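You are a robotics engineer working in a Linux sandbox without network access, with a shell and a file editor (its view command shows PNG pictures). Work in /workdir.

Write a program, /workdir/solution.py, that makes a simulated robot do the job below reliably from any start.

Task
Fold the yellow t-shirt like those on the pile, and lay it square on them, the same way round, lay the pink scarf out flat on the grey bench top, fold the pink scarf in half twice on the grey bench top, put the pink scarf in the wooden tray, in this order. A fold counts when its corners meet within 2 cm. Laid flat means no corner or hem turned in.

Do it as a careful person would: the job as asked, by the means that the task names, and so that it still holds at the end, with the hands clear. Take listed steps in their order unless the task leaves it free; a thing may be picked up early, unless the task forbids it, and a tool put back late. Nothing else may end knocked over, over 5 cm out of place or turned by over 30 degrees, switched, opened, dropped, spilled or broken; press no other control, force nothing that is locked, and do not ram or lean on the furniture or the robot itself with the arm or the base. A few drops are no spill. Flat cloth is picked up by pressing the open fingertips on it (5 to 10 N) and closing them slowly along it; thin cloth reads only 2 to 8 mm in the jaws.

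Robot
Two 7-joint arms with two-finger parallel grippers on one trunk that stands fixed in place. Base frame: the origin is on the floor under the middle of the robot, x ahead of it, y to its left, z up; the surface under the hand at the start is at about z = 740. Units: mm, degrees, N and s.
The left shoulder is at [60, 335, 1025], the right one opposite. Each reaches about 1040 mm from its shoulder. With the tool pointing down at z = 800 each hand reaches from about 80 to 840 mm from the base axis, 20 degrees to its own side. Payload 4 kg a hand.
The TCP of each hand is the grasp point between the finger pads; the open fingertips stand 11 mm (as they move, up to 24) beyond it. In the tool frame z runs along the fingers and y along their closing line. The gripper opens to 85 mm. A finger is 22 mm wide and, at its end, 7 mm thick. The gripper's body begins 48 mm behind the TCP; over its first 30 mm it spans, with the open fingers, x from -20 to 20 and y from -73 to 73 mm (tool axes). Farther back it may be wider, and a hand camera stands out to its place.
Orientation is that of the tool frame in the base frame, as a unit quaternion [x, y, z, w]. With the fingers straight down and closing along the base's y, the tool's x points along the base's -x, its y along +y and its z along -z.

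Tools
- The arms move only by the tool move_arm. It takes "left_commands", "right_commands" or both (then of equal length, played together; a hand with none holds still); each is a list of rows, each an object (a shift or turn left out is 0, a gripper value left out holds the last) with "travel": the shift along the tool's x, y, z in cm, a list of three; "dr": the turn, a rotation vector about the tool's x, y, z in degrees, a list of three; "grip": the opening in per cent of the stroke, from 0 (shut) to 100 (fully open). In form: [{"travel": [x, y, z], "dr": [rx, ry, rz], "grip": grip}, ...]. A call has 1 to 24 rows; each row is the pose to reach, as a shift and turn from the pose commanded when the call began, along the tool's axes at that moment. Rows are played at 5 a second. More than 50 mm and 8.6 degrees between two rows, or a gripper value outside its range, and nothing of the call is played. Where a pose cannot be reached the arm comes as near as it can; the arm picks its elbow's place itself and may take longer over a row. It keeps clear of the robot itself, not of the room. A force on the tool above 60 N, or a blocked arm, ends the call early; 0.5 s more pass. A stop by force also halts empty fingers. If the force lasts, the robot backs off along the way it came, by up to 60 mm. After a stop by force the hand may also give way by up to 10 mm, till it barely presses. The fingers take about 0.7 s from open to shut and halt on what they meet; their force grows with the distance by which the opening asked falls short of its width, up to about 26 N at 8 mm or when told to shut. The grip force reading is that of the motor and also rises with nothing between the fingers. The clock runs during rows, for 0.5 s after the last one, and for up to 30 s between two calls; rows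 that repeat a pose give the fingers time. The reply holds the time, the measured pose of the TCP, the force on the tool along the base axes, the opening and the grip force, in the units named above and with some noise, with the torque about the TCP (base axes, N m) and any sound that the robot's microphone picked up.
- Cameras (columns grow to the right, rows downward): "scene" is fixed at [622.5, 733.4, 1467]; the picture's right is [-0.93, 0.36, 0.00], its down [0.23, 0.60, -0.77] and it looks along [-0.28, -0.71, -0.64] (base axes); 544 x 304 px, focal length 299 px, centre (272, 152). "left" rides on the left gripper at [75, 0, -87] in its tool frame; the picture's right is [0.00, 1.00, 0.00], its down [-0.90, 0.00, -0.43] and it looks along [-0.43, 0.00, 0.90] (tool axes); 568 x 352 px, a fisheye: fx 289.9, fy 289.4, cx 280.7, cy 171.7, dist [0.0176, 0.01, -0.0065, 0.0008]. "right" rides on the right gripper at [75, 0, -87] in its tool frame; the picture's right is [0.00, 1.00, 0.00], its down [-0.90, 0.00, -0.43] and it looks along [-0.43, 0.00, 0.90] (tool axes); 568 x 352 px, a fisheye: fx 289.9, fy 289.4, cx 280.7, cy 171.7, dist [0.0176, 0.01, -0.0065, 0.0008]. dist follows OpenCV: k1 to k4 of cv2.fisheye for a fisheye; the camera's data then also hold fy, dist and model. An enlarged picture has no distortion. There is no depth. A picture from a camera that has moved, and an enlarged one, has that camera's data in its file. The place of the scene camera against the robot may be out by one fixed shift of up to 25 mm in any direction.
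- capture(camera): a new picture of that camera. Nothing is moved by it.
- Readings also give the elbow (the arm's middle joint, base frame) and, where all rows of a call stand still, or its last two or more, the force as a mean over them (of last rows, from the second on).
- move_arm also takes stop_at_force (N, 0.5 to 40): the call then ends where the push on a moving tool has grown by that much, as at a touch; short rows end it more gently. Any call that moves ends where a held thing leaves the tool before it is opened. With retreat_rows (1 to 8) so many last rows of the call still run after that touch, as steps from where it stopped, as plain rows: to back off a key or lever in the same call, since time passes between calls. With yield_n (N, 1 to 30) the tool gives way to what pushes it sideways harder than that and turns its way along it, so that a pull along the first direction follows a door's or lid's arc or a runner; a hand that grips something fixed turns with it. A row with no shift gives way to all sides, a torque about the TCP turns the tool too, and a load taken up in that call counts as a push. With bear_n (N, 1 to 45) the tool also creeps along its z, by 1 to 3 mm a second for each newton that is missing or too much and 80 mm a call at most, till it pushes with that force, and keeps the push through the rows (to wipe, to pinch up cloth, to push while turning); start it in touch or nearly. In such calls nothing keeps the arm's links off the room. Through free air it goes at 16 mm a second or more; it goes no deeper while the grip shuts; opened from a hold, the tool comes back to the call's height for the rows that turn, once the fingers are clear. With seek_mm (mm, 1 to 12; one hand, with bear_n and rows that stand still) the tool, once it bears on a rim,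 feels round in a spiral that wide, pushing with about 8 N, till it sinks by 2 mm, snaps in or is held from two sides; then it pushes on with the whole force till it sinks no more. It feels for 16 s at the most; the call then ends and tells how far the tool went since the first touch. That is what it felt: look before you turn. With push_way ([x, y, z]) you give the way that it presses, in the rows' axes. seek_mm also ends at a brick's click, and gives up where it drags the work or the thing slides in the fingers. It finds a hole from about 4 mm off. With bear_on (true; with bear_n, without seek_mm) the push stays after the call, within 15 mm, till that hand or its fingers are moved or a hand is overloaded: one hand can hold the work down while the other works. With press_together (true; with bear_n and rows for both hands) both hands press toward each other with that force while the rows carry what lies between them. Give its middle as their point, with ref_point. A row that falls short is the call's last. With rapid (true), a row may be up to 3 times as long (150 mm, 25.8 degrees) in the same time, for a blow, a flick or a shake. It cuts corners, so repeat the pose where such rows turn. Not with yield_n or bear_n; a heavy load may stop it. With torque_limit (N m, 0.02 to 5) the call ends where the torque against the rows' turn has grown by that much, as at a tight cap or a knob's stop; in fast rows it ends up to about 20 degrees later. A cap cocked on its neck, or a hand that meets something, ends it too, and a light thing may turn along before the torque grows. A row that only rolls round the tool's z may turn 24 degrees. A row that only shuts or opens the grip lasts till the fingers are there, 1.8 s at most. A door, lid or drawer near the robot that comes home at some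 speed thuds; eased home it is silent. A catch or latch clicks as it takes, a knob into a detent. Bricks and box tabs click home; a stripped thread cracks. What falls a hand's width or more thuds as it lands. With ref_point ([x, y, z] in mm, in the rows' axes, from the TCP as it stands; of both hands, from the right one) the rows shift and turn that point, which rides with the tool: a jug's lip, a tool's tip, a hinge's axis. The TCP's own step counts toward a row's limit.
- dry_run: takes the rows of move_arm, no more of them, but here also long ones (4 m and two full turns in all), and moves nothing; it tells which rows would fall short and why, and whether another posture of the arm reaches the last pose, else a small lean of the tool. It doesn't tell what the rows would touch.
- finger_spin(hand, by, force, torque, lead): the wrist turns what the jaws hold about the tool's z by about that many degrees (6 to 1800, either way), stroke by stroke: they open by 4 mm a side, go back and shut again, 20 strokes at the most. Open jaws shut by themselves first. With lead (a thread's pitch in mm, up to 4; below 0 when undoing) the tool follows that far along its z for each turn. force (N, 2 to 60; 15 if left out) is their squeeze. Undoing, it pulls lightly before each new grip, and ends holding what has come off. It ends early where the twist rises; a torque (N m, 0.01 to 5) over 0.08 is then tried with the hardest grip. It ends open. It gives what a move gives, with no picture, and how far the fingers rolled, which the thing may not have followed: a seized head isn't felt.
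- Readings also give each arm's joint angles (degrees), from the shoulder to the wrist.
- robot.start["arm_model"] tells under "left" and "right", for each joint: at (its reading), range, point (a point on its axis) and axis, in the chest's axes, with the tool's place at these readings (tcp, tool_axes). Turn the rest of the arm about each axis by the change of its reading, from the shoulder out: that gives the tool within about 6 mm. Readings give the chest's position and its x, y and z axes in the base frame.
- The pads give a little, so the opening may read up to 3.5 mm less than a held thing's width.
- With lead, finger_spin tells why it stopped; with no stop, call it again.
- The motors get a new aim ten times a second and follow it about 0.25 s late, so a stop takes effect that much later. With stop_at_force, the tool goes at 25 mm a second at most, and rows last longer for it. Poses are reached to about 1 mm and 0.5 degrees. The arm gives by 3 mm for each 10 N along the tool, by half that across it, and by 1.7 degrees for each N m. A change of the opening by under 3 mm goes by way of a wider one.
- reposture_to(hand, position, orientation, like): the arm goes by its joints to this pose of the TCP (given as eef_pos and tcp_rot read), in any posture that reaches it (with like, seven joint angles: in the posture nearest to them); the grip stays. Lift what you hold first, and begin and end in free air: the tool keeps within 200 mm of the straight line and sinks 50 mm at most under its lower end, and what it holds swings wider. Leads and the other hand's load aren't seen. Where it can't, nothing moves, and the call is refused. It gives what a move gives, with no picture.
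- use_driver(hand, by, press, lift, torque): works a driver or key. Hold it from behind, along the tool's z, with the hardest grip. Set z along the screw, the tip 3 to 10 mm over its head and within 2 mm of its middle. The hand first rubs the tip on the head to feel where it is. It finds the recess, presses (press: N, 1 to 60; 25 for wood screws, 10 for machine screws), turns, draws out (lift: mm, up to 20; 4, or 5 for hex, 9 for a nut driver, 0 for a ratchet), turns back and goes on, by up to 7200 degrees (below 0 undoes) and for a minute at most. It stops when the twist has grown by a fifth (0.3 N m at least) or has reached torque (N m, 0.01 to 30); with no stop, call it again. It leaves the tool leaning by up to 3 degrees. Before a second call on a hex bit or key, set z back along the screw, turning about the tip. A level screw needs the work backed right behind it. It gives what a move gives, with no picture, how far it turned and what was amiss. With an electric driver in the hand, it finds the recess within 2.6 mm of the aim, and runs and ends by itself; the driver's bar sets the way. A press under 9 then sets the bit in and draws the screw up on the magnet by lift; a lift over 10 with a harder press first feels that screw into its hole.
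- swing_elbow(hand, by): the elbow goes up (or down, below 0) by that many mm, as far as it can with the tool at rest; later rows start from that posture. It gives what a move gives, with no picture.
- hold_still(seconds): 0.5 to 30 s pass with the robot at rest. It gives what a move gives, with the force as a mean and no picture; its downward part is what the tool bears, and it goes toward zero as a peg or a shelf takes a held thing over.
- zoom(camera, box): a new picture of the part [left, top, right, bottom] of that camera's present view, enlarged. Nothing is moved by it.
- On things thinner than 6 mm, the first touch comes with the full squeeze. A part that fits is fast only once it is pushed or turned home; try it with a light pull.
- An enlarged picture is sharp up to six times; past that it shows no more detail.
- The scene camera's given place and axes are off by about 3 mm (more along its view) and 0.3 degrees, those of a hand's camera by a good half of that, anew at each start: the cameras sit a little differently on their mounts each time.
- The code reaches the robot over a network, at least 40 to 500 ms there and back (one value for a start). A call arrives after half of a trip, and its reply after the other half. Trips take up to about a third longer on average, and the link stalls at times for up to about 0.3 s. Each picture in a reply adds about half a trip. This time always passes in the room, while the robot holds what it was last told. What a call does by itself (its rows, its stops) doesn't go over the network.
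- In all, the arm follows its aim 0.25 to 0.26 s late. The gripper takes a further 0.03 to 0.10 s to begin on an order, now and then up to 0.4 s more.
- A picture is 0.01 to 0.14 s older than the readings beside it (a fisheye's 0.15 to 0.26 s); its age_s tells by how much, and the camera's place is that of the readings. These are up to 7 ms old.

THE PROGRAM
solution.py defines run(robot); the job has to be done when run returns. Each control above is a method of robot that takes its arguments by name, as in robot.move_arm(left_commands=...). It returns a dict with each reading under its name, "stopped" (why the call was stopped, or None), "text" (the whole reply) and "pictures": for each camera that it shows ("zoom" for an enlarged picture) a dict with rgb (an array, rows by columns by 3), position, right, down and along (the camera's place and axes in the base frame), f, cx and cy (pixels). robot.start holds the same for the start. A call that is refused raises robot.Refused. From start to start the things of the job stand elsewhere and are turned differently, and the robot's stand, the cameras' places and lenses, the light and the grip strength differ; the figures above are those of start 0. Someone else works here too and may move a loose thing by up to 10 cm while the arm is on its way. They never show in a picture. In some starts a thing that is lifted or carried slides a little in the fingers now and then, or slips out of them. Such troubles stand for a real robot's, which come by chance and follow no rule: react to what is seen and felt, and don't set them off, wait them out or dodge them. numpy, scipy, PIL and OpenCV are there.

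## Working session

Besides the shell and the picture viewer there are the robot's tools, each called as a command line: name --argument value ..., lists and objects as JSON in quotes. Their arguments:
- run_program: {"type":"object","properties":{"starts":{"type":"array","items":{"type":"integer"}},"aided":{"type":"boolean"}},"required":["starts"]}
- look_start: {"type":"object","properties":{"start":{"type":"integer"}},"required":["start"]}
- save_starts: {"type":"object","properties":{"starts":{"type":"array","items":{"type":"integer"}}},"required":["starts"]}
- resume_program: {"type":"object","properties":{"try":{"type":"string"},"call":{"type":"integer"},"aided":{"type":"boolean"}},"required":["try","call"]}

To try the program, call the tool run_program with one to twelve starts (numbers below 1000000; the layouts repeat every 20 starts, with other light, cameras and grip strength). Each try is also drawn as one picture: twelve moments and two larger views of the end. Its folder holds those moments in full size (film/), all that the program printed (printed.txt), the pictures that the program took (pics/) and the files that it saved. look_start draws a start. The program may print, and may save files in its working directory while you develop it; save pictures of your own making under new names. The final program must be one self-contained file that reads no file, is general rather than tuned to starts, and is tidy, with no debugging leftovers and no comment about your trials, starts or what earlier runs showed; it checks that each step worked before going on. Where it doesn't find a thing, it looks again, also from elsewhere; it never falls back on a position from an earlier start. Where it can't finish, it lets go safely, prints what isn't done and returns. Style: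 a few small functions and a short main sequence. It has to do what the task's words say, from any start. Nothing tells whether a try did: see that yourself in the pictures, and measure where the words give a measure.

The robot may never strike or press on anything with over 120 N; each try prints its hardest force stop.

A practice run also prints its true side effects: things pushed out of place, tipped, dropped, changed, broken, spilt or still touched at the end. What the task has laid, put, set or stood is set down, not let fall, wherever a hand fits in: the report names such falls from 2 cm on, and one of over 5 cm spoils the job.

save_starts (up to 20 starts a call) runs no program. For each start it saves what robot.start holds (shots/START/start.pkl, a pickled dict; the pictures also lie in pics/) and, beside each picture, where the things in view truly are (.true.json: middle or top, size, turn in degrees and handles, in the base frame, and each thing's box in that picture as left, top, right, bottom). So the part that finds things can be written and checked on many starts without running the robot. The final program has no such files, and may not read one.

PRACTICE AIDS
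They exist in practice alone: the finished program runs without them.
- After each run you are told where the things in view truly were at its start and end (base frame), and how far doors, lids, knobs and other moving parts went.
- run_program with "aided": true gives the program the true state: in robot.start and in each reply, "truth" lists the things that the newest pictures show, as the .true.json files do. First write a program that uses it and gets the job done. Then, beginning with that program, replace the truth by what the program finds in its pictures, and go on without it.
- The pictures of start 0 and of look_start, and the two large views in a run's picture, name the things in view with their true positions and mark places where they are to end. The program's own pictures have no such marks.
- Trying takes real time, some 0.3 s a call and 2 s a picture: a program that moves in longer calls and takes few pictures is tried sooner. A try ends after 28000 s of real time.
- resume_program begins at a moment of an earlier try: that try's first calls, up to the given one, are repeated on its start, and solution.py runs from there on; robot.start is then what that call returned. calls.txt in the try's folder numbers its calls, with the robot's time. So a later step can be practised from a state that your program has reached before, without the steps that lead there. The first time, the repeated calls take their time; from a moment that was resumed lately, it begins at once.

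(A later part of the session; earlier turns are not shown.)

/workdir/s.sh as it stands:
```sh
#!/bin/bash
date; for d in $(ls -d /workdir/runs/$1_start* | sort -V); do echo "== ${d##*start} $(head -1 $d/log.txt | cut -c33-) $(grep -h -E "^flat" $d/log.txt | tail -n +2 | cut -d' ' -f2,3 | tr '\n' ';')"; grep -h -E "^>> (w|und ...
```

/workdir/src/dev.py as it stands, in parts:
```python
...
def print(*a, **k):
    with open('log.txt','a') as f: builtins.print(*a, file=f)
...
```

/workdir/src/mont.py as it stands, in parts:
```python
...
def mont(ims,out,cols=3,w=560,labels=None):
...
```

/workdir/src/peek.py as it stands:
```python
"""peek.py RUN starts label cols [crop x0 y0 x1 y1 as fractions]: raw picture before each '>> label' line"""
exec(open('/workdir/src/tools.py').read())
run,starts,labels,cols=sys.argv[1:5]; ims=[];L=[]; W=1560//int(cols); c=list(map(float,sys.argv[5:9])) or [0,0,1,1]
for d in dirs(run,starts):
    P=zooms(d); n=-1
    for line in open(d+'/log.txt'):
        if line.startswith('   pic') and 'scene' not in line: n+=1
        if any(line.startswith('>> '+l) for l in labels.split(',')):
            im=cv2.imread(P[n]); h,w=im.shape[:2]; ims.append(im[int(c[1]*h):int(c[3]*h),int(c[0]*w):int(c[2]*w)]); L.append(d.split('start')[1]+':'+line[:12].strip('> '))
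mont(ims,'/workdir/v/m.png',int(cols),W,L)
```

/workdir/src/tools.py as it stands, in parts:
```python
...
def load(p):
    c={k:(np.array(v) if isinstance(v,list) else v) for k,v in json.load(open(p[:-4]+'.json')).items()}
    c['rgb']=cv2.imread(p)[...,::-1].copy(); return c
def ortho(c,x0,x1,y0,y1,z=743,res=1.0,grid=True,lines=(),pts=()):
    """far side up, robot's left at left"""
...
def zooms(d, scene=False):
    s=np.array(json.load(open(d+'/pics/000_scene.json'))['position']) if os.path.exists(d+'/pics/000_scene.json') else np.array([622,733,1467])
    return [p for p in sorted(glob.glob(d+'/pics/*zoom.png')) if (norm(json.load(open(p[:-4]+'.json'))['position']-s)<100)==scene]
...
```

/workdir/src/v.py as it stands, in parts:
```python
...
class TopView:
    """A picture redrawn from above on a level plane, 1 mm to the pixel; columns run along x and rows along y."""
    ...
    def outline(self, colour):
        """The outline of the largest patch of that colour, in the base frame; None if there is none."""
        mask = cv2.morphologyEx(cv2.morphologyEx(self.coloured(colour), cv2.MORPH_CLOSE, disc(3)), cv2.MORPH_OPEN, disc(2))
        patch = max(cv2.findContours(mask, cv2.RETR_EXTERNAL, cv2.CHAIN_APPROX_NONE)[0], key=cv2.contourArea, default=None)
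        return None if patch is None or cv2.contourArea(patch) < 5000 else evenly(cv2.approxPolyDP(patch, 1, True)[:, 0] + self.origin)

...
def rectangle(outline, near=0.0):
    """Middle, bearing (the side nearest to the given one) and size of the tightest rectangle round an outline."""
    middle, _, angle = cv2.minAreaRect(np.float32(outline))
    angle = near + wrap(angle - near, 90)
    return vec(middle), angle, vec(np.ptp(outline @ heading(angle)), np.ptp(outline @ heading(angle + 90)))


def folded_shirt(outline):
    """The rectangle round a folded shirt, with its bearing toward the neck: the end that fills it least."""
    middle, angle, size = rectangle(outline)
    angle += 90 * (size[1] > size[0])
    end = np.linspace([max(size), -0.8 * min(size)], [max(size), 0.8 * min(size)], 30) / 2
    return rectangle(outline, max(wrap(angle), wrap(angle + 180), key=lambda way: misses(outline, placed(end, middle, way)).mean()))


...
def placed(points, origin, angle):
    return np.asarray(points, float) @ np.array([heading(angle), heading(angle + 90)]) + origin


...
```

run_program --starts '[167,168,171,172,173,174,175,176,177,178,179,182]' --aided true

```text
start 167: the program ran to its end; ended at 408 s after 167 calls; force stops 0; side effects: none; picture: runs/042_start167/film.png
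truly, at the start (base frame, mm): yellow t-shirt middle [622.0, -576.0, 774.0], its own corners (two of the hem, then the upper outer ends) [[559.0, -574.0, 742.0], [615.0, -574.0, 741.0], [656.0, -672.0, 741.0], [568.0, -494.0, 741.0]], the middle of its top edge [706.0, -592.0, 745.0], 20% lying open; pink scarf middle [643.0, 284.0, 757.0], its own corners [[676.0, 250.0, 741.0], [706.0, 364.0, 741.0], [545.0, 371.0, 741.0], [535.0, 169.0, 741.0]], 37% lying open; grey bench top top [598.0, -160.0, 740.0], turned 90.0 degrees; wooden tray top [363.0, 240.0, 746.0], turned -90.0 degrees; wooden tray middle [363.0, 240.0, 754.0], turned -90.0 degrees
truly, at the end (base frame, mm): yellow t-shirt middle [367.0, -578.0, 795.0], its own corners (two of the hem, then the upper outer ends) [[452.0, -532.0, 789.0], [478.0, -616.0, 795.0], [407.0, -523.0, 794.0], [421.0, -625.0, 804.0]], the middle of its top edge [475.0, -569.0, 785.0], 26% lying open; pink scarf middle [359.0, 237.0, 749.0], its own corners [[420.0, 143.0, 750.0], [420.0, 142.0, 751.0], [422.0, 144.0, 756.0], [424.0, 147.0, 747.0]], 26% lying open; grey bench top top [598.0, -160.0, 740.0], turned 90.0 degrees; wooden tray top [363.0, 240.0, 746.0], turned -90.0 degrees; wooden tray middle [363.0, 240.0, 754.0], turned -90.0 degrees

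start 168: the program ran to its end; ended at 311 s after 146 calls; force stops 0; side effects: none; picture: runs/042_start168/film.png
truly, at the start (base frame, mm): yellow t-shirt middle [615.0, -284.0, 774.0], its own corners (two of the hem, then the upper outer ends) [[677.0, -286.0, 742.0], [621.0, -285.0, 741.0], [580.0, -188.0, 741.0], [669.0, -366.0, 741.0]], the middle of its top edge [530.0, -268.0, 745.0], 20% lying open; pink scarf middle [643.0, 584.0, 757.0], its own corners [[676.0, 550.0, 741.0], [706.0, 663.0, 741.0], [545.0, 671.0, 741.0], [535.0, 469.0, 741.0]], 37% lying open; grey bench top top [598.0, 140.0, 740.0], turned 90.0 degrees; wooden tray top [361.0, 516.0, 746.0], turned -89.0 degrees; wooden tray middle [361.0, 516.0, 754.0], turned -89.0 degrees; folded teal t-shirt middle [367.0, -264.0, 771.0], turned -101.0 degrees; folded green t-shirt middle [377.0, -267.0, 750.0], turned -103.0 degrees
truly, at the end (base frame, mm): yellow t-shirt middle [370.0, -250.0, 793.0], its own corners (two of the hem, then the upper outer ends) [[473.0, -206.0, 787.0], [446.0, -326.0, 787.0], [435.0, -210.0, 797.0], [439.0, -283.0, 788.0]], the middle of its top edge [480.0, -279.0, 782.0], 28% lying open; pink scarf middle [366.0, 514.0, 748.0], its own corners [[299.0, 424.0, 753.0], [301.0, 421.0, 749.0], [303.0, 424.0, 748.0], [297.0, 427.0, 747.0]], 26% lying open; grey bench top top [598.0, 140.0, 740.0], turned 90.0 degrees; wooden tray top [361.0, 516.0, 746.0], turned -89.0 degrees; wooden tray middle [361.0, 516.0, 754.0], turned -89.0 degrees; folded teal t-shirt middle [367.0, -264.0, 771.0], turned -101.0 degrees; folded green t-shirt middle [377.0, -267.0, 750.0], turned -103.0 degrees

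start 171: the program ran to its end; ended at 1194 s after 538 calls; force stops 0; side effects: none; picture: runs/042_start171/film.png
truly, at the start (base frame, mm): yellow t-shirt middle [622.0, -576.0, 774.0], its own corners (two of the hem, then the upper outer ends) [[559.0, -574.0, 742.0], [615.0, -574.0, 741.0], [656.0, -672.0, 741.0], [568.0, -494.0, 741.0]], the middle of its top edge [706.0, -592.0, 745.0], 20% lying open; pink scarf middle [643.0, 284.0, 757.0], its own corners [[676.0, 250.0, 741.0], [706.0, 364.0, 741.0], [545.0, 371.0, 741.0], [535.0, 169.0, 741.0]], 37% lying open; grey bench top top [598.0, -160.0, 740.0], turned 90.0 degrees; wooden tray top [363.0, 240.0, 746.0], turned -90.0 degrees; wooden tray middle [363.0, 240.0, 754.0], turned -90.0 degrees
truly, at the end (base frame, mm): yellow t-shirt middle [361.0, -619.0, 796.0], its own corners (two of the hem, then the upper outer ends) [[436.0, -554.0, 792.0], [452.0, -679.0, 800.0], [402.0, -580.0, 796.0], [440.0, -636.0, 796.0]], the middle of its top edge [474.0, -622.0, 788.0], 28% lying open; pink scarf middle [546.0, -161.0, 743.0], its own corners [[499.0, 66.0, 744.0], [320.0, -215.0, 744.0], [596.0, -299.0, 741.0], [739.0, -124.0, 741.0]], 90% lying open; grey bench top top [598.0, -160.0, 740.0], turned 90.0 degrees; wooden tray top [363.0, 240.0, 746.0], turned -90.0 degrees; folded teal t-shirt middle [365.0, -619.0, 771.0], turned -79.0 degrees; folded green t-shirt middle [376.0, -607.0, 750.0], turned -82.0 degrees; wooden tray middle [363.0, 240.0, 754.0], turned -90.0 degrees

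start 172: the program ran to its end; ended at 389 s after 166 calls; force stops 0; side effects: none; picture: runs/042_start172/film.png
truly, at the start (base frame, mm): yellow t-shirt middle [621.0, -576.0, 774.0], its own corners (two of the hem, then the upper outer ends) [[559.0, -574.0, 742.0], [615.0, -575.0, 741.0], [656.0, -672.0, 741.0], [567.0, -494.0, 741.0]], the middle of its top edge [706.0, -592.0, 745.0], 20% lying open; pink scarf middle [643.0, 284.0, 757.0], its own corners [[676.0, 250.0, 741.0], [706.0, 363.0, 741.0], [545.0, 371.0, 741.0], [535.0, 169.0, 741.0]], 37% lying open; grey bench top top [598.0, -160.0, 740.0], turned 90.0 degrees; wooden tray top [363.0, 240.0, 746.0], turned -90.0 degrees; wooden tray middle [363.0, 240.0, 754.0], turned -90.0 degrees
truly, at the end (base frame, mm): yellow t-shirt middle [365.0, -510.0, 795.0], its own corners (two of the hem, then the upper outer ends) [[460.0, -428.0, 782.0], [456.0, -548.0, 791.0], [412.0, -481.0, 791.0], [433.0, -545.0, 805.0]], the middle of its top edge [473.0, -498.0, 784.0], 27% lying open; pink scarf middle [361.0, 237.0, 749.0], its own corners [[423.0, 144.0, 748.0], [423.0, 143.0, 750.0], [423.0, 143.0, 751.0], [427.0, 150.0, 747.0]], 26% lying open; grey bench top top [598.0, -160.0, 740.0], turned 90.0 degrees; wooden tray top [363.0, 240.0, 746.0], turned -90.0 degrees; wooden tray middle [363.0, 240.0, 754.0], turned -90.0 degrees

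start 173: the program ran to its end; ended at 389 s after 183 calls; force stops 0; side effects: none; picture: runs/042_start173/film.png
truly, at the start (base frame, mm): yellow t-shirt middle [622.0, -576.0, 774.0], its own corners (two of the hem, then the upper outer ends) [[559.0, -574.0, 742.0], [615.0, -574.0, 741.0], [656.0, -672.0, 741.0], [568.0, -494.0, 741.0]], the middle of its top edge [706.0, -592.0, 745.0], 20% lying open; pink scarf middle [643.0, 284.0, 757.0], its own corners [[676.0, 250.0, 741.0], [706.0, 364.0, 741.0], [545.0, 371.0, 741.0], [535.0, 169.0, 741.0]], 37% lying open; grey bench top top [598.0, -160.0, 740.0], turned 90.0 degrees; wooden tray top [363.0, 240.0, 746.0], turned -90.0 degrees; wooden tray middle [363.0, 240.0, 754.0], turned -90.0 degrees
truly, at the end (base frame, mm): yellow t-shirt middle [340.0, -565.0, 796.0], its own corners (two of the hem, then the upper outer ends) [[419.0, -529.0, 806.0], [442.0, -616.0, 788.0], [399.0, -525.0, 802.0], [405.0, -595.0, 797.0]], the middle of its top edge [445.0, -552.0, 788.0], 27% lying open; pink scarf middle [356.0, 237.0, 749.0], its own corners [[412.0, 142.0, 750.0], [415.0, 140.0, 751.0], [412.0, 141.0, 754.0], [416.0, 145.0, 747.0]], 26% lying open; grey bench top top [598.0, -160.0, 740.0], turned 90.0 degrees; wooden tray top [363.0, 240.0, 746.0], turned -90.0 degrees; wooden tray middle [363.0, 240.0, 754.0], turned -90.0 degrees

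start 174: the program ran to its end; ended at 360 s after 167 calls; force stops 0; side effects: none; picture: runs/042_start174/film.png
truly, at the start (base frame, mm): yellow t-shirt middle [621.0, -576.0, 774.0], its own corners (two of the hem, then the upper outer ends) [[559.0, -574.0, 742.0], [615.0, -575.0, 741.0], [656.0, -672.0, 741.0], [567.0, -494.0, 741.0]], the middle of its top edge [706.0, -592.0, 745.0], 20% lying open; pink scarf middle [643.0, 284.0, 757.0], its own corners [[676.0, 250.0, 741.0], [706.0, 363.0, 741.0], [545.0, 371.0, 741.0], [535.0, 169.0, 741.0]], 37% lying open; grey bench top top [598.0, -160.0, 740.0], turned 90.0 degrees; wooden tray top [363.0, 240.0, 746.0], turned -90.0 degrees; wooden tray middle [363.0, 240.0, 754.0], turned -90.0 degrees
truly, at the end (base frame, mm): yellow t-shirt middle [348.0, -599.0, 796.0], its own corners (two of the hem, then the upper outer ends) [[436.0, -541.0, 790.0], [456.0, -627.0, 800.0], [389.0, -548.0, 792.0], [409.0, -639.0, 812.0]], the middle of its top edge [458.0, -594.0, 796.0], 26% lying open; pink scarf middle [363.0, 233.0, 749.0], its own corners [[433.0, 148.0, 750.0], [434.0, 145.0, 751.0], [433.0, 145.0, 754.0], [437.0, 150.0, 747.0]], 26% lying open; grey bench top top [598.0, -160.0, 740.0], turned 90.0 degrees; wooden tray top [363.0, 240.0, 746.0], turned -90.0 degrees; wooden tray middle [363.0, 240.0, 754.0], turned -90.0 degrees

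start 175: the program ran to its end; ended at 426 s after 189 calls; force stops 0; side effects: none; picture: runs/042_start175/film.png
truly, at the start (base frame, mm): yellow t-shirt middle [621.0, -576.0, 774.0], its own corners (two of the hem, then the upper outer ends) [[559.0, -574.0, 742.0], [615.0, -575.0, 741.0], [656.0, -672.0, 741.0], [567.0, -494.0, 741.0]], the middle of its top edge [706.0, -592.0, 745.0], 20% lying open; pink scarf middle [643.0, 284.0, 757.0], its own corners [[676.0, 250.0, 741.0], [706.0, 363.0, 741.0], [545.0, 371.0, 741.0], [535.0, 169.0, 741.0]], 37% lying open; grey bench top top [598.0, -160.0, 740.0], turned 90.0 degrees; wooden tray top [363.0, 240.0, 746.0], turned -90.0 degrees; wooden tray middle [363.0, 240.0, 754.0], turned -90.0 degrees
truly, at the end (base frame, mm): yellow t-shirt middle [342.0, -614.0, 796.0], its own corners (two of the hem, then the upper outer ends) [[420.0, -564.0, 794.0], [435.0, -632.0, 793.0], [394.0, -620.0, 791.0], [407.0, -665.0, 805.0]], the middle of its top edge [453.0, -624.0, 784.0], 26% lying open; pink scarf middle [364.0, 236.0, 748.0], its own corners [[428.0, 144.0, 751.0], [430.0, 145.0, 752.0], [431.0, 147.0, 747.0], [428.0, 143.0, 747.0]], 26% lying open; grey bench top top [598.0, -160.0, 740.0], turned 90.0 degrees; wooden tray top [363.0, 240.0, 746.0], turned -90.0 degrees; wooden tray middle [363.0, 240.0, 754.0], turned -90.0 degrees

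start 176: the program ran to its end; ended at 369 s after 170 calls; force stops 0; side effects: none; picture: runs/042_start176/film.png
truly, at the start (base frame, mm): yellow t-shirt middle [622.0, -476.0, 774.0], its own corners (two of the hem, then the upper outer ends) [[559.0, -474.0, 742.0], [615.0, -474.0, 741.0], [656.0, -572.0, 741.0], [567.0, -394.0, 741.0]], the middle of its top edge [706.0, -492.0, 745.0], 20% lying open; pink scarf middle [643.0, 384.0, 757.0], its own corners [[676.0, 350.0, 741.0], [706.0, 464.0, 741.0], [545.0, 471.0, 741.0], [535.0, 269.0, 741.0]], 37% lying open; grey bench top top [598.0, -60.0, 740.0], turned 90.0 degrees; wooden tray top [361.0, 345.0, 746.0], turned -87.0 degrees; wooden tray middle [361.0, 345.0, 754.0], turned -87.0 degrees; folded teal t-shirt middle [371.0, -436.0, 771.0], turned -101.0 degrees; folded green t-shirt middle [381.0, -438.0, 750.0], turned -104.0 degrees
truly, at the end (base frame, mm): yellow t-shirt middle [370.0, -423.0, 794.0], its own corners (two of the hem, then the upper outer ends) [[464.0, -393.0, 788.0], [453.0, -489.0, 792.0], [418.0, -366.0, 803.0], [444.0, -460.0, 792.0]], the middle of its top edge [480.0, -453.0, 783.0], 28% lying open; pink scarf middle [359.0, 341.0, 749.0], its own corners [[425.0, 252.0, 750.0], [427.0, 252.0, 751.0], [428.0, 251.0, 752.0], [428.0, 256.0, 747.0]], 26% lying open; grey bench top top [598.0, -60.0, 740.0], turned 90.0 degrees; wooden tray top [361.0, 345.0, 746.0], turned -87.0 degrees; wooden tray middle [361.0, 345.0, 754.0], turned -87.0 degrees; folded teal t-shirt middle [371.0, -436.0, 771.0], turned -101.0 degrees; folded green t-shirt middle [381.0, -438.0, 750.0], turned -104.0 degrees

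start 177: the program ran to its end; ended at 367 s after 165 calls; force stops 0; side effects: none; picture: runs/042_start177/film.png
truly, at the start (base frame, mm): yellow t-shirt middle [622.0, -576.0, 774.0], its own corners (two of the hem, then the upper outer ends) [[559.0, -574.0, 742.0], [615.0, -574.0, 741.0], [656.0, -672.0, 741.0], [568.0, -494.0, 741.0]], the middle of its top edge [706.0, -592.0, 745.0], 20% lying open; pink scarf middle [643.0, 284.0, 757.0], its own corners [[676.0, 250.0, 741.0], [706.0, 364.0, 741.0], [545.0, 371.0, 741.0], [535.0, 169.0, 741.0]], 37% lying open; grey bench top top [598.0, -160.0, 740.0], turned 90.0 degrees; wooden tray top [363.0, 240.0, 746.0], turned -90.0 degrees; wooden tray middle [363.0, 240.0, 754.0], turned -90.0 degrees; folded teal t-shirt middle [369.0, -533.0, 771.0], turned -101.0 degrees; folded green t-shirt middle [379.0, -535.0, 750.0], turned -103.0 degrees
truly, at the end (base frame, mm): yellow t-shirt middle [366.0, -529.0, 797.0], its own corners (two of the hem, then the upper outer ends) [[469.0, -503.0, 792.0], [451.0, -583.0, 793.0], [421.0, -555.0, 801.0], [410.0, -584.0, 814.0]], the middle of its top edge [474.0, -554.0, 796.0], 26% lying open; pink scarf middle [360.0, 234.0, 749.0], its own corners [[420.0, 141.0, 749.0], [423.0, 140.0, 750.0], [421.0, 140.0, 755.0], [423.0, 143.0, 747.0]], 26% lying open; grey bench top top [598.0, -160.0, 740.0], turned 90.0 degrees; wooden tray top [363.0, 240.0, 746.0], turned -90.0 degrees; wooden tray middle [363.0, 240.0, 754.0], turned -90.0 degrees

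start 178: the program ran to its end; ended at 400 s after 164 calls; force stops 0; side effects: none; picture: runs/042_start178/film.png
truly, at the start (base frame, mm): yellow t-shirt middle [622.0, -576.0, 774.0], its own corners (two of the hem, then the upper outer ends) [[559.0, -574.0, 742.0], [615.0, -574.0, 741.0], [656.0, -672.0, 741.0], [568.0, -494.0, 741.0]], the middle of its top edge [706.0, -592.0, 745.0], 20% lying open; pink scarf middle [643.0, 284.0, 757.0], its own corners [[676.0, 250.0, 741.0], [706.0, 364.0, 741.0], [545.0, 371.0, 741.0], [535.0, 169.0, 741.0]], 37% lying open; grey bench top top [598.0, -160.0, 740.0], turned 90.0 degrees; wooden tray top [363.0, 240.0, 746.0], turned -90.0 degrees; wooden tray middle [363.0, 240.0, 754.0], turned -90.0 degrees
truly, at the end (base frame, mm): yellow t-shirt middle [375.0, -610.0, 797.0], its own corners (two of the hem, then the upper outer ends) [[468.0, -575.0, 792.0], [476.0, -633.0, 789.0], [428.0, -557.0, 800.0], [431.0, -654.0, 812.0]], the middle of its top edge [481.0, -606.0, 790.0], 25% lying open; pink scarf middle [360.0, 233.0, 749.0], its own corners [[421.0, 140.0, 750.0], [423.0, 139.0, 751.0], [424.0, 140.0, 752.0], [425.0, 145.0, 747.0]], 26% lying open; grey bench top top [598.0, -160.0, 740.0], turned 90.0 degrees; wooden tray top [363.0, 240.0, 746.0], turned -90.0 degrees; wooden tray middle [363.0, 240.0, 754.0], turned -90.0 degrees

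start 179: the program ran to its end; ended at 391 s after 183 calls; force stops 0; side effects: none; picture: runs/042_start179/film.png
truly, at the start (base frame, mm): yellow t-shirt middle [621.0, -476.0, 774.0], its own corners (two of the hem, then the upper outer ends) [[559.0, -474.0, 742.0], [615.0, -475.0, 741.0], [656.0, -572.0, 741.0], [567.0, -394.0, 741.0]], the middle of its top edge [706.0, -492.0, 745.0], 20% lying open; pink scarf middle [643.0, 384.0, 757.0], its own corners [[676.0, 350.0, 741.0], [706.0, 463.0, 741.0], [545.0, 471.0, 741.0], [535.0, 269.0, 741.0]], 37% lying open; grey bench top top [598.0, -60.0, 740.0], turned 90.0 degrees; wooden tray top [363.0, 339.0, 746.0], turned -92.0 degrees; wooden tray middle [363.0, 339.0, 754.0], turned -92.0 degrees; folded teal t-shirt middle [364.0, -482.0, 771.0], turned -78.0 degrees; folded green t-shirt middle [375.0, -470.0, 750.0], turned -81.0 degrees
truly, at the end (base frame, mm): yellow t-shirt middle [358.0, -473.0, 795.0], its own corners (two of the hem, then the upper outer ends) [[442.0, -397.0, 791.0], [455.0, -510.0, 796.0], [375.0, -411.0, 795.0], [417.0, -502.0, 788.0]], the middle of its top edge [471.0, -462.0, 783.0], 28% lying open; pink scarf middle [360.0, 335.0, 749.0], its own corners [[414.0, 236.0, 747.0], [408.0, 240.0, 759.0], [413.0, 240.0, 760.0], [418.0, 240.0, 747.0]], 26% lying open; grey bench top top [598.0, -60.0, 740.0], turned 90.0 degrees; wooden tray top [363.0, 339.0, 746.0], turned -92.0 degrees; wooden tray middle [363.0, 339.0, 754.0], turned -92.0 degrees

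start 182: the program ran to its end; ended at 324 s after 150 calls; force stops 0; side effects: none; picture: runs/042_start182/film.png
truly, at the start (base frame, mm): yellow t-shirt middle [615.0, -684.0, 774.0], its own corners (two of the hem, then the upper outer ends) [[677.0, -685.0, 742.0], [622.0, -685.0, 741.0], [580.0, -587.0, 741.0], [669.0, -765.0, 741.0]], the middle of its top edge [530.0, -668.0, 745.0], 20% lying open; pink scarf middle [643.0, 184.0, 757.0], its own corners [[676.0, 150.0, 741.0], [706.0, 264.0, 741.0], [545.0, 271.0, 741.0], [535.0, 69.0, 741.0]], 37% lying open; grey bench top top [598.0, -260.0, 740.0], turned 90.0 degrees; wooden tray top [364.0, 122.0, 746.0], turned -90.0 degrees; wooden tray middle [364.0, 122.0, 754.0], turned -90.0 degrees; folded teal t-shirt middle [362.0, -697.0, 771.0], turned -87.0 degrees; folded green t-shirt middle [373.0, -692.0, 750.0], turned -90.0 degrees
truly, at the end (base frame, mm): yellow t-shirt middle [359.0, -696.0, 797.0], its own corners (two of the hem, then the upper outer ends) [[429.0, -635.0, 794.0], [454.0, -728.0, 786.0], [402.0, -675.0, 790.0], [409.0, -757.0, 802.0]], the middle of its top edge [469.0, -714.0, 783.0], 26% lying open; pink scarf middle [360.0, 122.0, 749.0], its own corners [[422.0, 29.0, 748.0], [423.0, 27.0, 749.0], [420.0, 29.0, 754.0], [426.0, 34.0, 747.0]], 26% lying open; grey bench top top [598.0, -260.0, 740.0], turned 90.0 degrees; wooden tray top [364.0, 122.0, 746.0], turned -90.0 degrees; wooden tray middle [364.0, 122.0, 754.0], turned -90.0 degrees
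```

```bash
cd /workdir; ./s.sh 042 "arch|fold2" 2>&1 | cut -c1-900; for d in runs/042_start*; do echo ${d##*start} $(tail -n1 $d/log.txt|cut -c12-19) $(grep -c "Not done" $d/log.txt); done | tr '\n' ';'
```

```text
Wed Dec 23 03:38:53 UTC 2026
== 167   0.70 [9,8,52,6];0.96 [6,2,3,3];
r2.8 l3.9 r2.8 
>> fold1 [170,339] [[3,165],[-3,169],[0,-167],[1,-167]] z [1,1,1,4] max 336
>> square [172,171] [[-6,0],[2,-1],[3,0],[2,0]] z [1,3,5,10] max 9
>> tray [173,171] [[-3,3],[1,-2],[2,-2],[0,0]] z [7,10,11,16] max 6
off [1,-9] -11
== 168   0.96 [6,4,3,4];
l4.0 l4.0 r3.6 
>> fold1 [171,342] [[1,-165],[-7,-167],[3,166],[4,167]] z [1,1,1,2] max 334
>> square [175,173] [[-8,0],[2,4],[4,-2],[2,-2]] z [1,2,3,11] max 13
>> tray [176,172] [[-3,-3],[0,3],[3,1],[0,-1]] z [7,8,9,13] max 7
off [1,5] 8
   ! 140 left : row 2 (row 2: joint 1 at its end (1 is at the shoulder); short by 4.0 mm and 0.0 degrees)
   ! 141 left : row 1
== 171   0.69 [8,11,52,5];0.82 [9,48,6,4];0.85 [50,6,3,4];0.65 [3,5,47,55];0.92 [3,10,5,10];0.26 [163,4,161,237];0.22 [143,16,124,276];0.20 [140,6,161,272];0.27 [252,74,8,177];0.19 [149,5,115,274];0.28 [28,2,195,182];0.40 [12,12,181,179];0.72 [21,4,53,11];0.54 [5,28,61,90];0.70 [8,39,7,20];0.84 [28,3,21,3];0.77 [25,8,7,26];0.89 [9,6,24,9];0.87 [9,2,27,7];0.40 [81,77,1,42];0.35 [54,24,74,98];0.43 [47,24,9,72];0.63 [22,9,19,49];0.55 [9,9,55,90];0.71 [7,10,46,30];
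r4.3 l2.8 r4.3 
>> fold1 [171,341] [[1,168],[-1,165],[-3,-169],[3,-164]] z [1,1,2,1] max 337
>> square [186,178] [[-15,7],[-8,6],[21,-13],[3,-1]] z [4,5,11,1] max 41
MISHAP the corners do not meet after the second fold
MISHAP the scarf does not lie flat
MISHAP the scarf does not lie flat
   ! 256 stopped in row 3 (left hand): the arm was blocked (arm near the other arm); the commanded pose is now
== 172   0.68 [10,10,57,5];0.95 [7,4,6,7];
r3.2 l3.6 r3.2 
>> fold1 [170,338] [[1,165],[-2,169],[1,-166],[-1,-168]] z [1,1,1,2] max 336
>> square [174,173] [[-10,-1],[2,-1],[4,0],[5,1]] z [1,1,2,3] max 15
>> tray [176,173] [[-5,3],[1,-1],[2,-1],[2,-1]] z [7,8,10,11] max 8
off [2,-6] -10
== 173   0.67 [8,11,53,8];0.95 [9,4,4,8];
r2.9 l4.2 r2.9 
>> fold1 [170,336] [[3,164],[-1,168],[1,-166],[-3,-166]] z [1,1,1,1] max 333
>> square [170,171] [[-7,0],[1,-1],[2,2],[3,0]] z [1,3,5,7] max 10
>> tray [174,172] [[-3,2],[0,-2],[2,1],[1,-2]] z [7,10,11,14] max 5
off [1,-11] -12
== 174   0.77 [9,4,50,4];0.97 [3,1,4,2];
r3.5 l3.9 r3.5 
>> fold1 [172,343] [[1,166],[-2,170],[0,-166],[1,-170]] z [1,1,1,5] max 339
>> square [173,172] [[-8,1],[-1,0],[3,1],[7,-1]] z [1,2,4,8] max 15
>> tray [175,173] [[-3,3],[-1,-1],[2,0],[2,-1]] z [7,10,11,14] max 6
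off [4,-4] -5
== 175   0.31 [6,23,151,79];0.91 [9,7,7,6];
r3.2 l3.0 r3.2 
MISHAP something is in the way of the fingers
>> fold1 [170,339] [[-2,164],[-1,167],[-2,-165],[4,-165]] z [6,1,1,1] max 332
>> square [174,173] [[-4,0],[2,-2],[2,-1],[0,2]] z [1,1,9,8] max 7
>> tray [175,173] [[-2,2],[2,-1],[1,-1],[0,1]] z [7,7,11,12] max 5
off [1,-4] -9
   ! 96 left : row 5 (row 5: the arm would meet the other arm; short by 6.0 mm and 0.0 degrees)
== 176   0.79 [7,4,51,4];0.96 [5,2,2,2];
r2.7 l3.0 r2.7 
>> fold1 [171,340] [[2,165],[-1,168],[-1,-167],[1,-166]] z [1,1,1,5] max 335
>> square [173,172] [[-8,0],[0,-2],[3,2],[5,0]] z [1,2,3,4] max 13
>> tray [175,172] [[-3,1],[1,-2],[1,0],[2,1]] z [7,10,11,12] max 5
off [1,-6] -9
== 177   0.69 [9,9,50,5];0.97 [5,2,4,4];
r3.3 l3.1 r3.3 
>> fold1 [171,338] [[5,166],[2,168],[-2,-165],[-5,-169]] z [1,1,1,4] max 337
>> square [169,171] [[-6,0],[0,-1],[1,3],[5,-1]] z [1,2,3,7] max 11
>> tray [173,170] [[-2,1],[0,-2],[1,1],[1,-1]] z [7,9,10,15] max 3
off [3,-6] -11
== 178   0.79 [8,7,50,6];0.95 [9,4,4,5];
r4.6 l3.9 r4.6 
>> fold1 [171,338] [[2,165],[-2,169],[-1,-167],[1,-167]] z [2,1,1,2] max 336
>> square [171,169] [[-12,1],[2,-2],[4,0],[4,1]] z [1,2,4,5] max 16
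>> tray [173,170] [[-4,2],[1,-2],[2,0],[1,1]] z [7,10,11,12] max 6
off [5,-6] -10
== 179   0.81 [9,6,36,7];0.95 [7,2,15,3];0.97 [3,1,9,2];
r3.2 l3.2 r3.2 
>> fold1 [170,339] [[2,164],[0,168],[-4,-165],[2,-167]] z [2,1,8,12] max 334
>> square [173,172] [[-38,-40],[13,15],[14,9],[10,15]] z [1,1,11,14] max 75
>> tray [176,174] [[-1,5],[3,1],[-1,-5],[-1,0]] z [7,7,19,20] max 10
off [1,-8] -14
== 182   0.70 [6,10,54,5];0.96 [4,1,2,4];
r3.4 l4.2 r3.4 
>> fold1 [171,341] [[4,165],[1,168],[0,-167],[-5,-166]] z [1,1,1,9] max 334
>> square [170,171] [[-8,0],[2,0],[3,2],[3,-2]] z [1,2,3,10] max 11
>> tray [173,173] [[-4,3],[1,-1],[3,0],[1,-3]] z [7,8,9,14] max 7
off [1,-7] -10
   ! 47 left : row 14 (row 14: the arm would meet the other arm; short by 24.0 mm and 0.0 degrees)
   ! 48 left : row 1 (row 1: the arm would meet the other arm; short by 21.0 mm and 1.0 degrees)
167 02:55:24 0;168 02:46:23 0;171 03:37:12 1;172 02:52:30 0;173 02:59:35 0;174 02:52:07 0;175 03:01:05 0;176 02:52:46 0;177 02:52:28 0;178 02:55:23 0;179 02:54:00 0;182 02:48:08 0;
```

```bash
cd /workdir && grep -A30 ">> fold1" runs/042_start179/log.txt | grep -v pic | cut -c1-200; echo; grep -B14 -A12 MISHAP runs/042_start175/log.txt | cut -c1-200; echo; grep -A22 ">> fold1" runs/042_start171/log.txt | grep -v pic | cut -c1-200
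```

```text
>> fold1 [170,339] [[2,164],[0,168],[-4,-165],[2,-167]] z [2,1,8,12] max 334
shut      2942/313.2 | r [510, -99, 742, -115, 0, 0] e2 F[-1, 1, 4] w3.2 el58 q-124
>> w right 3.2
   truth pink {own_corners: [[431, 72, 741], [683, -48, 748], [688, -44, 752], [435, 72, 742]], lies_open: 0.44, top_z: 777.0}
>> arch  [[-138,2],[-141,0],[138,-4],[141,2]] z [2,1,8,12] max 281
work_jaws_shut 2979/318.9 | l [552, 1, 748, 66, 0, 0] e3 F[0, 0, -1] w3.2 el78 q-81 | r [498, -127, 760, -115, 0, 0] e2 F[2, 0, 0] w3.2 el51 q-123
>> w left 3.2
>> w right 3.2
carry     3018/323.0 | l [768, 54, 919, 90, 14, -6] e4 F[0, -2, 0] w3.2 el42 q-102 | r [770, -86, 921, -90, 12, 4] e1 F[0, 2, 0] w3.2 el21 q-104
carry     3057/326.9 | l [477, 51, 754, 91, 30, 0] e2 F[0, -1, 1] w3.2 el93 q-80 | r [477, -85, 751, -90, 30, 0] e2 F[0, 0, 0] w3.2 el95 q-116
let_go    3070/328.7 | l [446, 53, 831, 90, 30, 0] e3 F[1, 0, 1] w30.2 el175 q-88 | r [446, -84, 833, -90, 30, 0] e3 F[0, -1, 0] w30.4 el127 q-113
   truth pink {own_corners: [[607, 83, 741], [606, 77, 748], [605, 84, 751], [554, 28, 741]], lies_open: 0.26, top_z: 756.0}
>> fold2 [176,172] [[-39,-40],[14,15],[13,9],[12,16]] z [1,1,8,11] max 76
   truth pink {own_corners: [[604, 84, 741], [605, 78, 751], [601, 84, 754], [553, 29, 741]], lies_open: 0.26, top_z: 756.0}
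>> square [173,172] [[-38,-40],[13,15],[14,9],[10,15]] z [1,1,11,14] max 75
   truth pink {own_corners: [[431, 3, 741], [426, 4, 751], [432, 6, 754], [386, 63, 741]], lies_open: 0.26, top_z: 756.0}
pinch     3304/383.9 | l [313, 152, 799, -2, 0, -2] e2 F[0, 0, 0] w2.4 el-102 q-67
carry     3346/387.2 | l [333, 413, 754, -2, 0, 0] e4 F[0, 0, 0] w2.4 el-97 q-30
let_go    3354/389.0 | l [332, 431, 837, -2, 0, 0] e2 F[0, 0, 0] w19.7 el-103 q-8 | r [448, -331, 1045, 0, 0, 0] e6 F[0, 0, 0] w84.9 el-1 q0
   truth pink {own_corners: [[414, 236, 747], [408, 240, 759], [413, 240, 760], [418, 240, 747]], lies_open: 0.26, top_z: 763.0}
>> tray [176,174] [[-1,5],[3,1],[-1,-5],[-1,0]] z [7,7,19,20] max 10
off [1,-8] -14
Wed Dec 23 02:54:00 2026

folded_shirt [503,-81] -22 [442,170]
shut      2824/215.7 | l [511, -36, 749, -112, -10, -23] e1 F[0, 0, 2] w5.3 el-170 q66 | r [470, -144, 745, -112, 0, 0] e3 F[1, 0, 3] w6.0 el81 q-111
pinch     2843/216.9 | l [512, -35, 802, -112, -10, -23] e2 F[-1, 0, 0] w5.3 el-167 q65 | r [469, -145, 803, -112, 0, 0] e3 F[0, 1, 0] w5.5 el81 q-114
carry     2906/221.7 | l [474, -544, 1027, -84, 17, -56] e4 F[0, 0, 0] w5.0 el-56 q16 | r [483, -658, 1031, -85, 0, 0] e2 F[0, 1, 0] w5.5 el73 q-32
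carry     3018/226.2 | l [251, -568, 799, -85, 5, -39] e3 F[1, 1, 2] w5.0 el-51 q-2 | r [259, -682, 795, -84, 0, 0] e2 F[1, 1, 2] w5.5 el87 q4
   ! 96 left hand out of reach, approached as far as the arm can: row 5 (row 5: the arm would meet the other arm; short by 6.0 mm and 0.0 degrees)
let_go    3054/231.8 | l [217, -571, 882, -84, 6, -40] e2 F[0, 0, 0] w30.1 el-44 q-5 | r [230, -684, 872, -85, 0, 0] e1 F[0, 0, 0] w29.6 el37 q-10
   pic 100 zoom right
   truth yell {own_corners: [[420, -564, 794], [435, -632, 793], [394, -620, 791], [407, -665, 805]], neck: [453, -624, 784], lies_open: 0.26, top_z: 816.0}
   pic 102 zoom left
fit 0.22 [620,192] -116
flat 0.22 [139,224,96,16] 0.37
   pic 109 zoom left
   truth pink {own_corners: [[686, 140, 741], [736, 270, 746], [484, 271, 744], [538, -59, 741]], lies_open: 0.61, top_z: 792.0}
MISHAP something is in the way of the fingers
pinch     3111/259.5 | l [492, 239, 766, 3, 0, 0] e0 F[-1, 1, 2] w45.3 el-36 q-25 | r [541, -21, 759, 18, 0, 0] e0 F[0, 0, 0] w45.0 el-83 q-32
   pic 116 zoom right
   pic 118 zoom left
fit 0.31 [658,120] 6
flat 0.31 [6,23,151,79] 0.61
   pic 125 zoom right
   truth pink {own_corners: [[688, -90, 741], [744, 39, 747], [473, 28, 747], [547, -290, 741]], lies_open: 0.62, top_z: 791.0}
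shut      3196/296.0 | l [501, -20, 742, 7, 0, 0] e4 F[0, 0, 4] w2.0 el-46 q-56 | r [550, -234, 741, 15, 0, 0] e3 F[0, 0, 2] w1.8 el-90 q-21
pinch     3204/297.4 | l [500, -20, 800, 7, 0, 0] e3 F[0, -1, 1] w2.0 el-49 q-54 | r [551, -234, 802, 15, 0, 0] e2 F[0, 0, 0] w1.8 el-90 q-18
carry     3218/299.7 | l [662, -99, 1089, -40, 19, -13] e2 F[0, -1, -1] w2.0 el-40 q-1 | r [542, -282, 1092, -31, 0, 0] e3 F[0, 1, 0] w1.8 el-43 q-45
stretch   3225/301.1 | l [668, -90, 1090, -40, 19, -13] e0 F[-1, -1, 0] w2.0 el-35 q-0 | r [539, -290, 1092, -31, 0, 0] e0 F[1, 0, 0] w1.8 el-43 q-44
carry     3257/305.5 | l [491, 22, 761, -40, 0, 0] e3 F[0, 0, -1] w2.0 el-75 q-13 | r [364, -178, 761, -32, 0, 0] e1 F[0, 1, 0] w1.8 el-45 q-78

>> fold1 [171,341] [[1,168],[-1,165],[-3,-169],[3,-164]] z [1,1,2,1] max 337
shut      3465/423.2 | r [506, -199, 741, -123, 0, 0] e2 F[1, 0, 5] w4.3 el42 q-125
>> w right 4.3
   truth pink {own_corners: [[449, -14, 741], [692, -169, 741], [694, -175, 741], [452, -16, 741]], lies_open: 0.46, top_z: 777.0}
>> arch  [[-146,1],[-143,1],[147,-3],[142,1]] z [1,1,1,1] max 293
work_jaws_shut 3519/429.6 | l [563, -105, 752, 57, 0, 0] e5 F[0, 0, 2] w2.8 el71 q-83 | r [488, -225, 756, -123, 0, 0] e2 F[-1, 0, 1] w4.3 el46 q-122
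>> w left 2.8
>> w right 4.3
carry     3561/433.8 | l [768, -51, 922, 90, 19, -11] e3 F[0, -1, -1] w2.8 el51 q-107 | r [770, -188, 919, -90, 8, 1] e2 F[0, 0, 0] w4.3 el14 q-99
carry     3601/437.8 | l [478, -51, 756, 89, 31, 0] e5 F[0, 0, 4] w2.8 el159 q-117 | r [478, -191, 751, -91, 30, 0] e2 F[0, 1, 0] w4.3 el64 q-116
let_go    3614/439.8 | l [447, -48, 833, 89, 30, 0] e4 F[-1, 0, 0] w29.8 el167 q-120 | r [448, -189, 831, -91, 30, 0] e1 F[1, 0, -1] w30.2 el75 q-108
   truth pink {own_corners: [[590, -13, 742], [612, -28, 741], [634, -39, 742], [598, -18, 743]], lies_open: 0.29, top_z: 760.0}
>> fold2 [187,184] [[-18,12],[-10,6],[26,-14],[4,-4]] z [2,3,2,1] max 51
   truth pink {own_corners: [[593, -20, 744], [611, -28, 741], [629, -40, 751], [600, -21, 745]], lies_open: 0.27, top_z: 760.0}
>> square [186,178] [[-15,7],[-8,6],[21,-13],[3,-1]] z [4,5,11,1] max 41
MISHAP the corners do not meet after the second fold
fit 0.26 [612,-25] 94
flat 0.26 [163,4,161,237] 0.27
```

View /workdir/runs/042_start167/film.png

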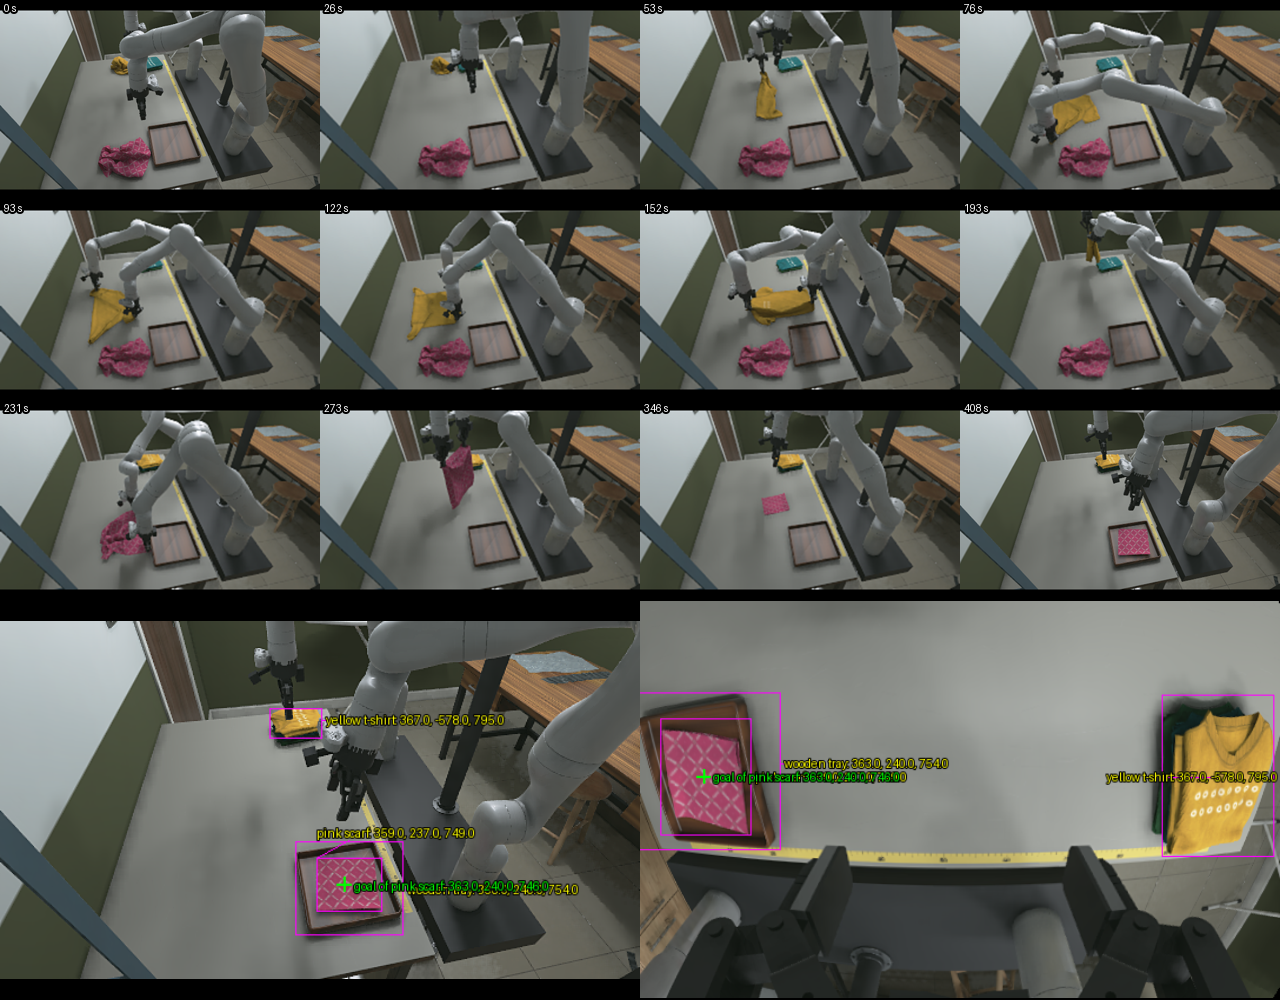

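```bash
cd /workdir && cat src/tools.py; cat > src/pile.py <<'E'
"""pile.py RUN: the shirt on the pile with the pile's outline before"""
exec(open('/workdir/src/tools.py').read())
run=sys.argv[1]; ims=[];L=[]; W=390
for d in sorted(glob.glob(f'/workdir/runs/{run}_start*')):
    P=zooms(d); pile=None
    for p in P[2:]:
        c=load(p)
        if abs(c['position'][2]-1290)>40: continue
        v=TopView(c,c['position'][1],781.0); t=v.outline('teal')
        if pile is None:
            if t is not None and abs(t.mean(0)[1]-c['position'][1])<40: pile=folded_shirt(t); T=t
            continue
        o=TopView(c,c['position'][1],795.0).outline('yellow'); m,a,s=rectangle(o,pile[1]); h=150; M=pile[0]
        im=cv2.resize(ortho(c,M[0]-h,M[0]+h,M[1]-h,M[1]+h,z=795,res=2*h/W),(W,W))
        cv2.polylines(im,[np.int32(np.stack([M[1]+h-T[:,1],M[0]+h-T[:,0]],1)*W/2/h)],True,(0,0,255),1)
        print(d[-3:], 'off',np.round(placed(m-M,0,-pile[1])), 'turn %.0f'%(a-pile[1]), np.round(s), np.round(pile[2]))
        ims.append(im); L.append(d.split('start')[1]); break
mont(ims,'/workdir/v/pile.png',4,W,L)
E
python3 src/pile.py 042; python3 src/peek.py 042 171,179 arch,fold2,square 3
```

```text
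import sys,json,glob,os,pickle,time
sys.path.insert(0,'/workdir/src')
exec(open('/workdir/src/m.py').read()+open('/workdir/src/v.py').read()+open('/workdir/src/shirt.py').read())
SCARF = 166 * np.array([[-1, 1], [-1, -1], [1, -1], [1, 1]])
from mont import mont
def load(p):
    c={k:(np.array(v) if isinstance(v,list) else v) for k,v in json.load(open(p[:-4]+'.json')).items()}
    c['rgb']=cv2.imread(p)[...,::-1].copy(); return c
def ortho(c,x0,x1,y0,y1,z=743,res=1.0,grid=True,lines=(),pts=()):
    """far side up, robot's left at left"""
    X,Y=np.mgrid[x1:x0:-res,y1:y0:-res]; uv=project(c,np.stack([X,Y,X*0+z],-1)).astype(np.float32)
    im=cv2.remap(c['rgb'],uv[...,0],uv[...,1],cv2.INTER_CUBIC)[...,::-1].copy()
    px=lambda p:np.int32(np.round(np.stack([(y1-np.asarray(p)[...,1])/res,(x1-np.asarray(p)[...,0])/res],-1)))
    if grid:
        for x in range(int(np.ceil(x0/100))*100,int(x1),100):
            cv2.putText(im,str(x),(0,int((x1-x)/res)+4),0,.35,(0,0,255))
            for y in range(int(np.ceil(y0/100))*100,int(y1),100):
                cv2.circle(im,tuple(px((x,y)).tolist()),1,(0,0,255),-1); cv2.putText(im,str(y),(int((y1-y)/res)-12,im.shape[0]-3),0,.35,(0,0,255))
    C=[(255,0,0),(0,255,0),(0,0,255),(255,0,255),(255,255,0)]
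    for i,l in enumerate(lines):
        if l is not None: cv2.polylines(im,[px(l)],True,C[i%5],1)
    for i,p in enumerate(pts): cv2.circle(im,tuple(px(np.asarray(p)[:2]).tolist()),4,C[i%5],1)
    return im
def zooms(d, scene=False):
    s=np.array(json.load(open(d+'/pics/000_scene.json'))['position']) if os.path.exists(d+'/pics/000_scene.json') else np.array([622,733,1467])
    return [p for p in sorted(glob.glob(d+'/pics/*zoom.png')) if (norm(json.load(open(p[:-4]+'.json'))['position']-s)<100)==scene]
def dirs(run,starts):
    return sorted(glob.glob(f'/workdir/runs/{run}_start*'),key=lambda d:int(d.split('start')[1])) if starts=='all' else [f'/workdir/runs/{run}_start{s}' for s in starts.split(',')]
167 off [-3.  1.] turn -3 [224. 189.] [216. 177.]
168 off [ 5. 15.] turn 1 [231. 207.] [217. 176.]
171 off [-1.  3.] turn -2 [230. 196.] [217. 176.]
172 off [-2.  7.] turn 1 [229. 196.] [215. 176.]
173 off [4. 6.] turn 2 [231. 197.] [215. 177.]
174 off [2. 1.] turn 3 [230. 186.] [217. 178.]
175 off [ 4. 11.] turn -3 [230. 188.] [215. 176.]
176 off [ 3. 15.] turn 1 [231. 200.] [218. 177.]
177 off [2. 7.] turn 2 [230. 187.] [217. 177.]
178 off [ 2. -1.] turn -1 [221. 193.] [216. 176.]
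179 off [ 3. 11.] turn 1 [227. 199.] [216. 177.]
182 off [1. 8.] turn -3 [232. 187.] [217. 176.]
```

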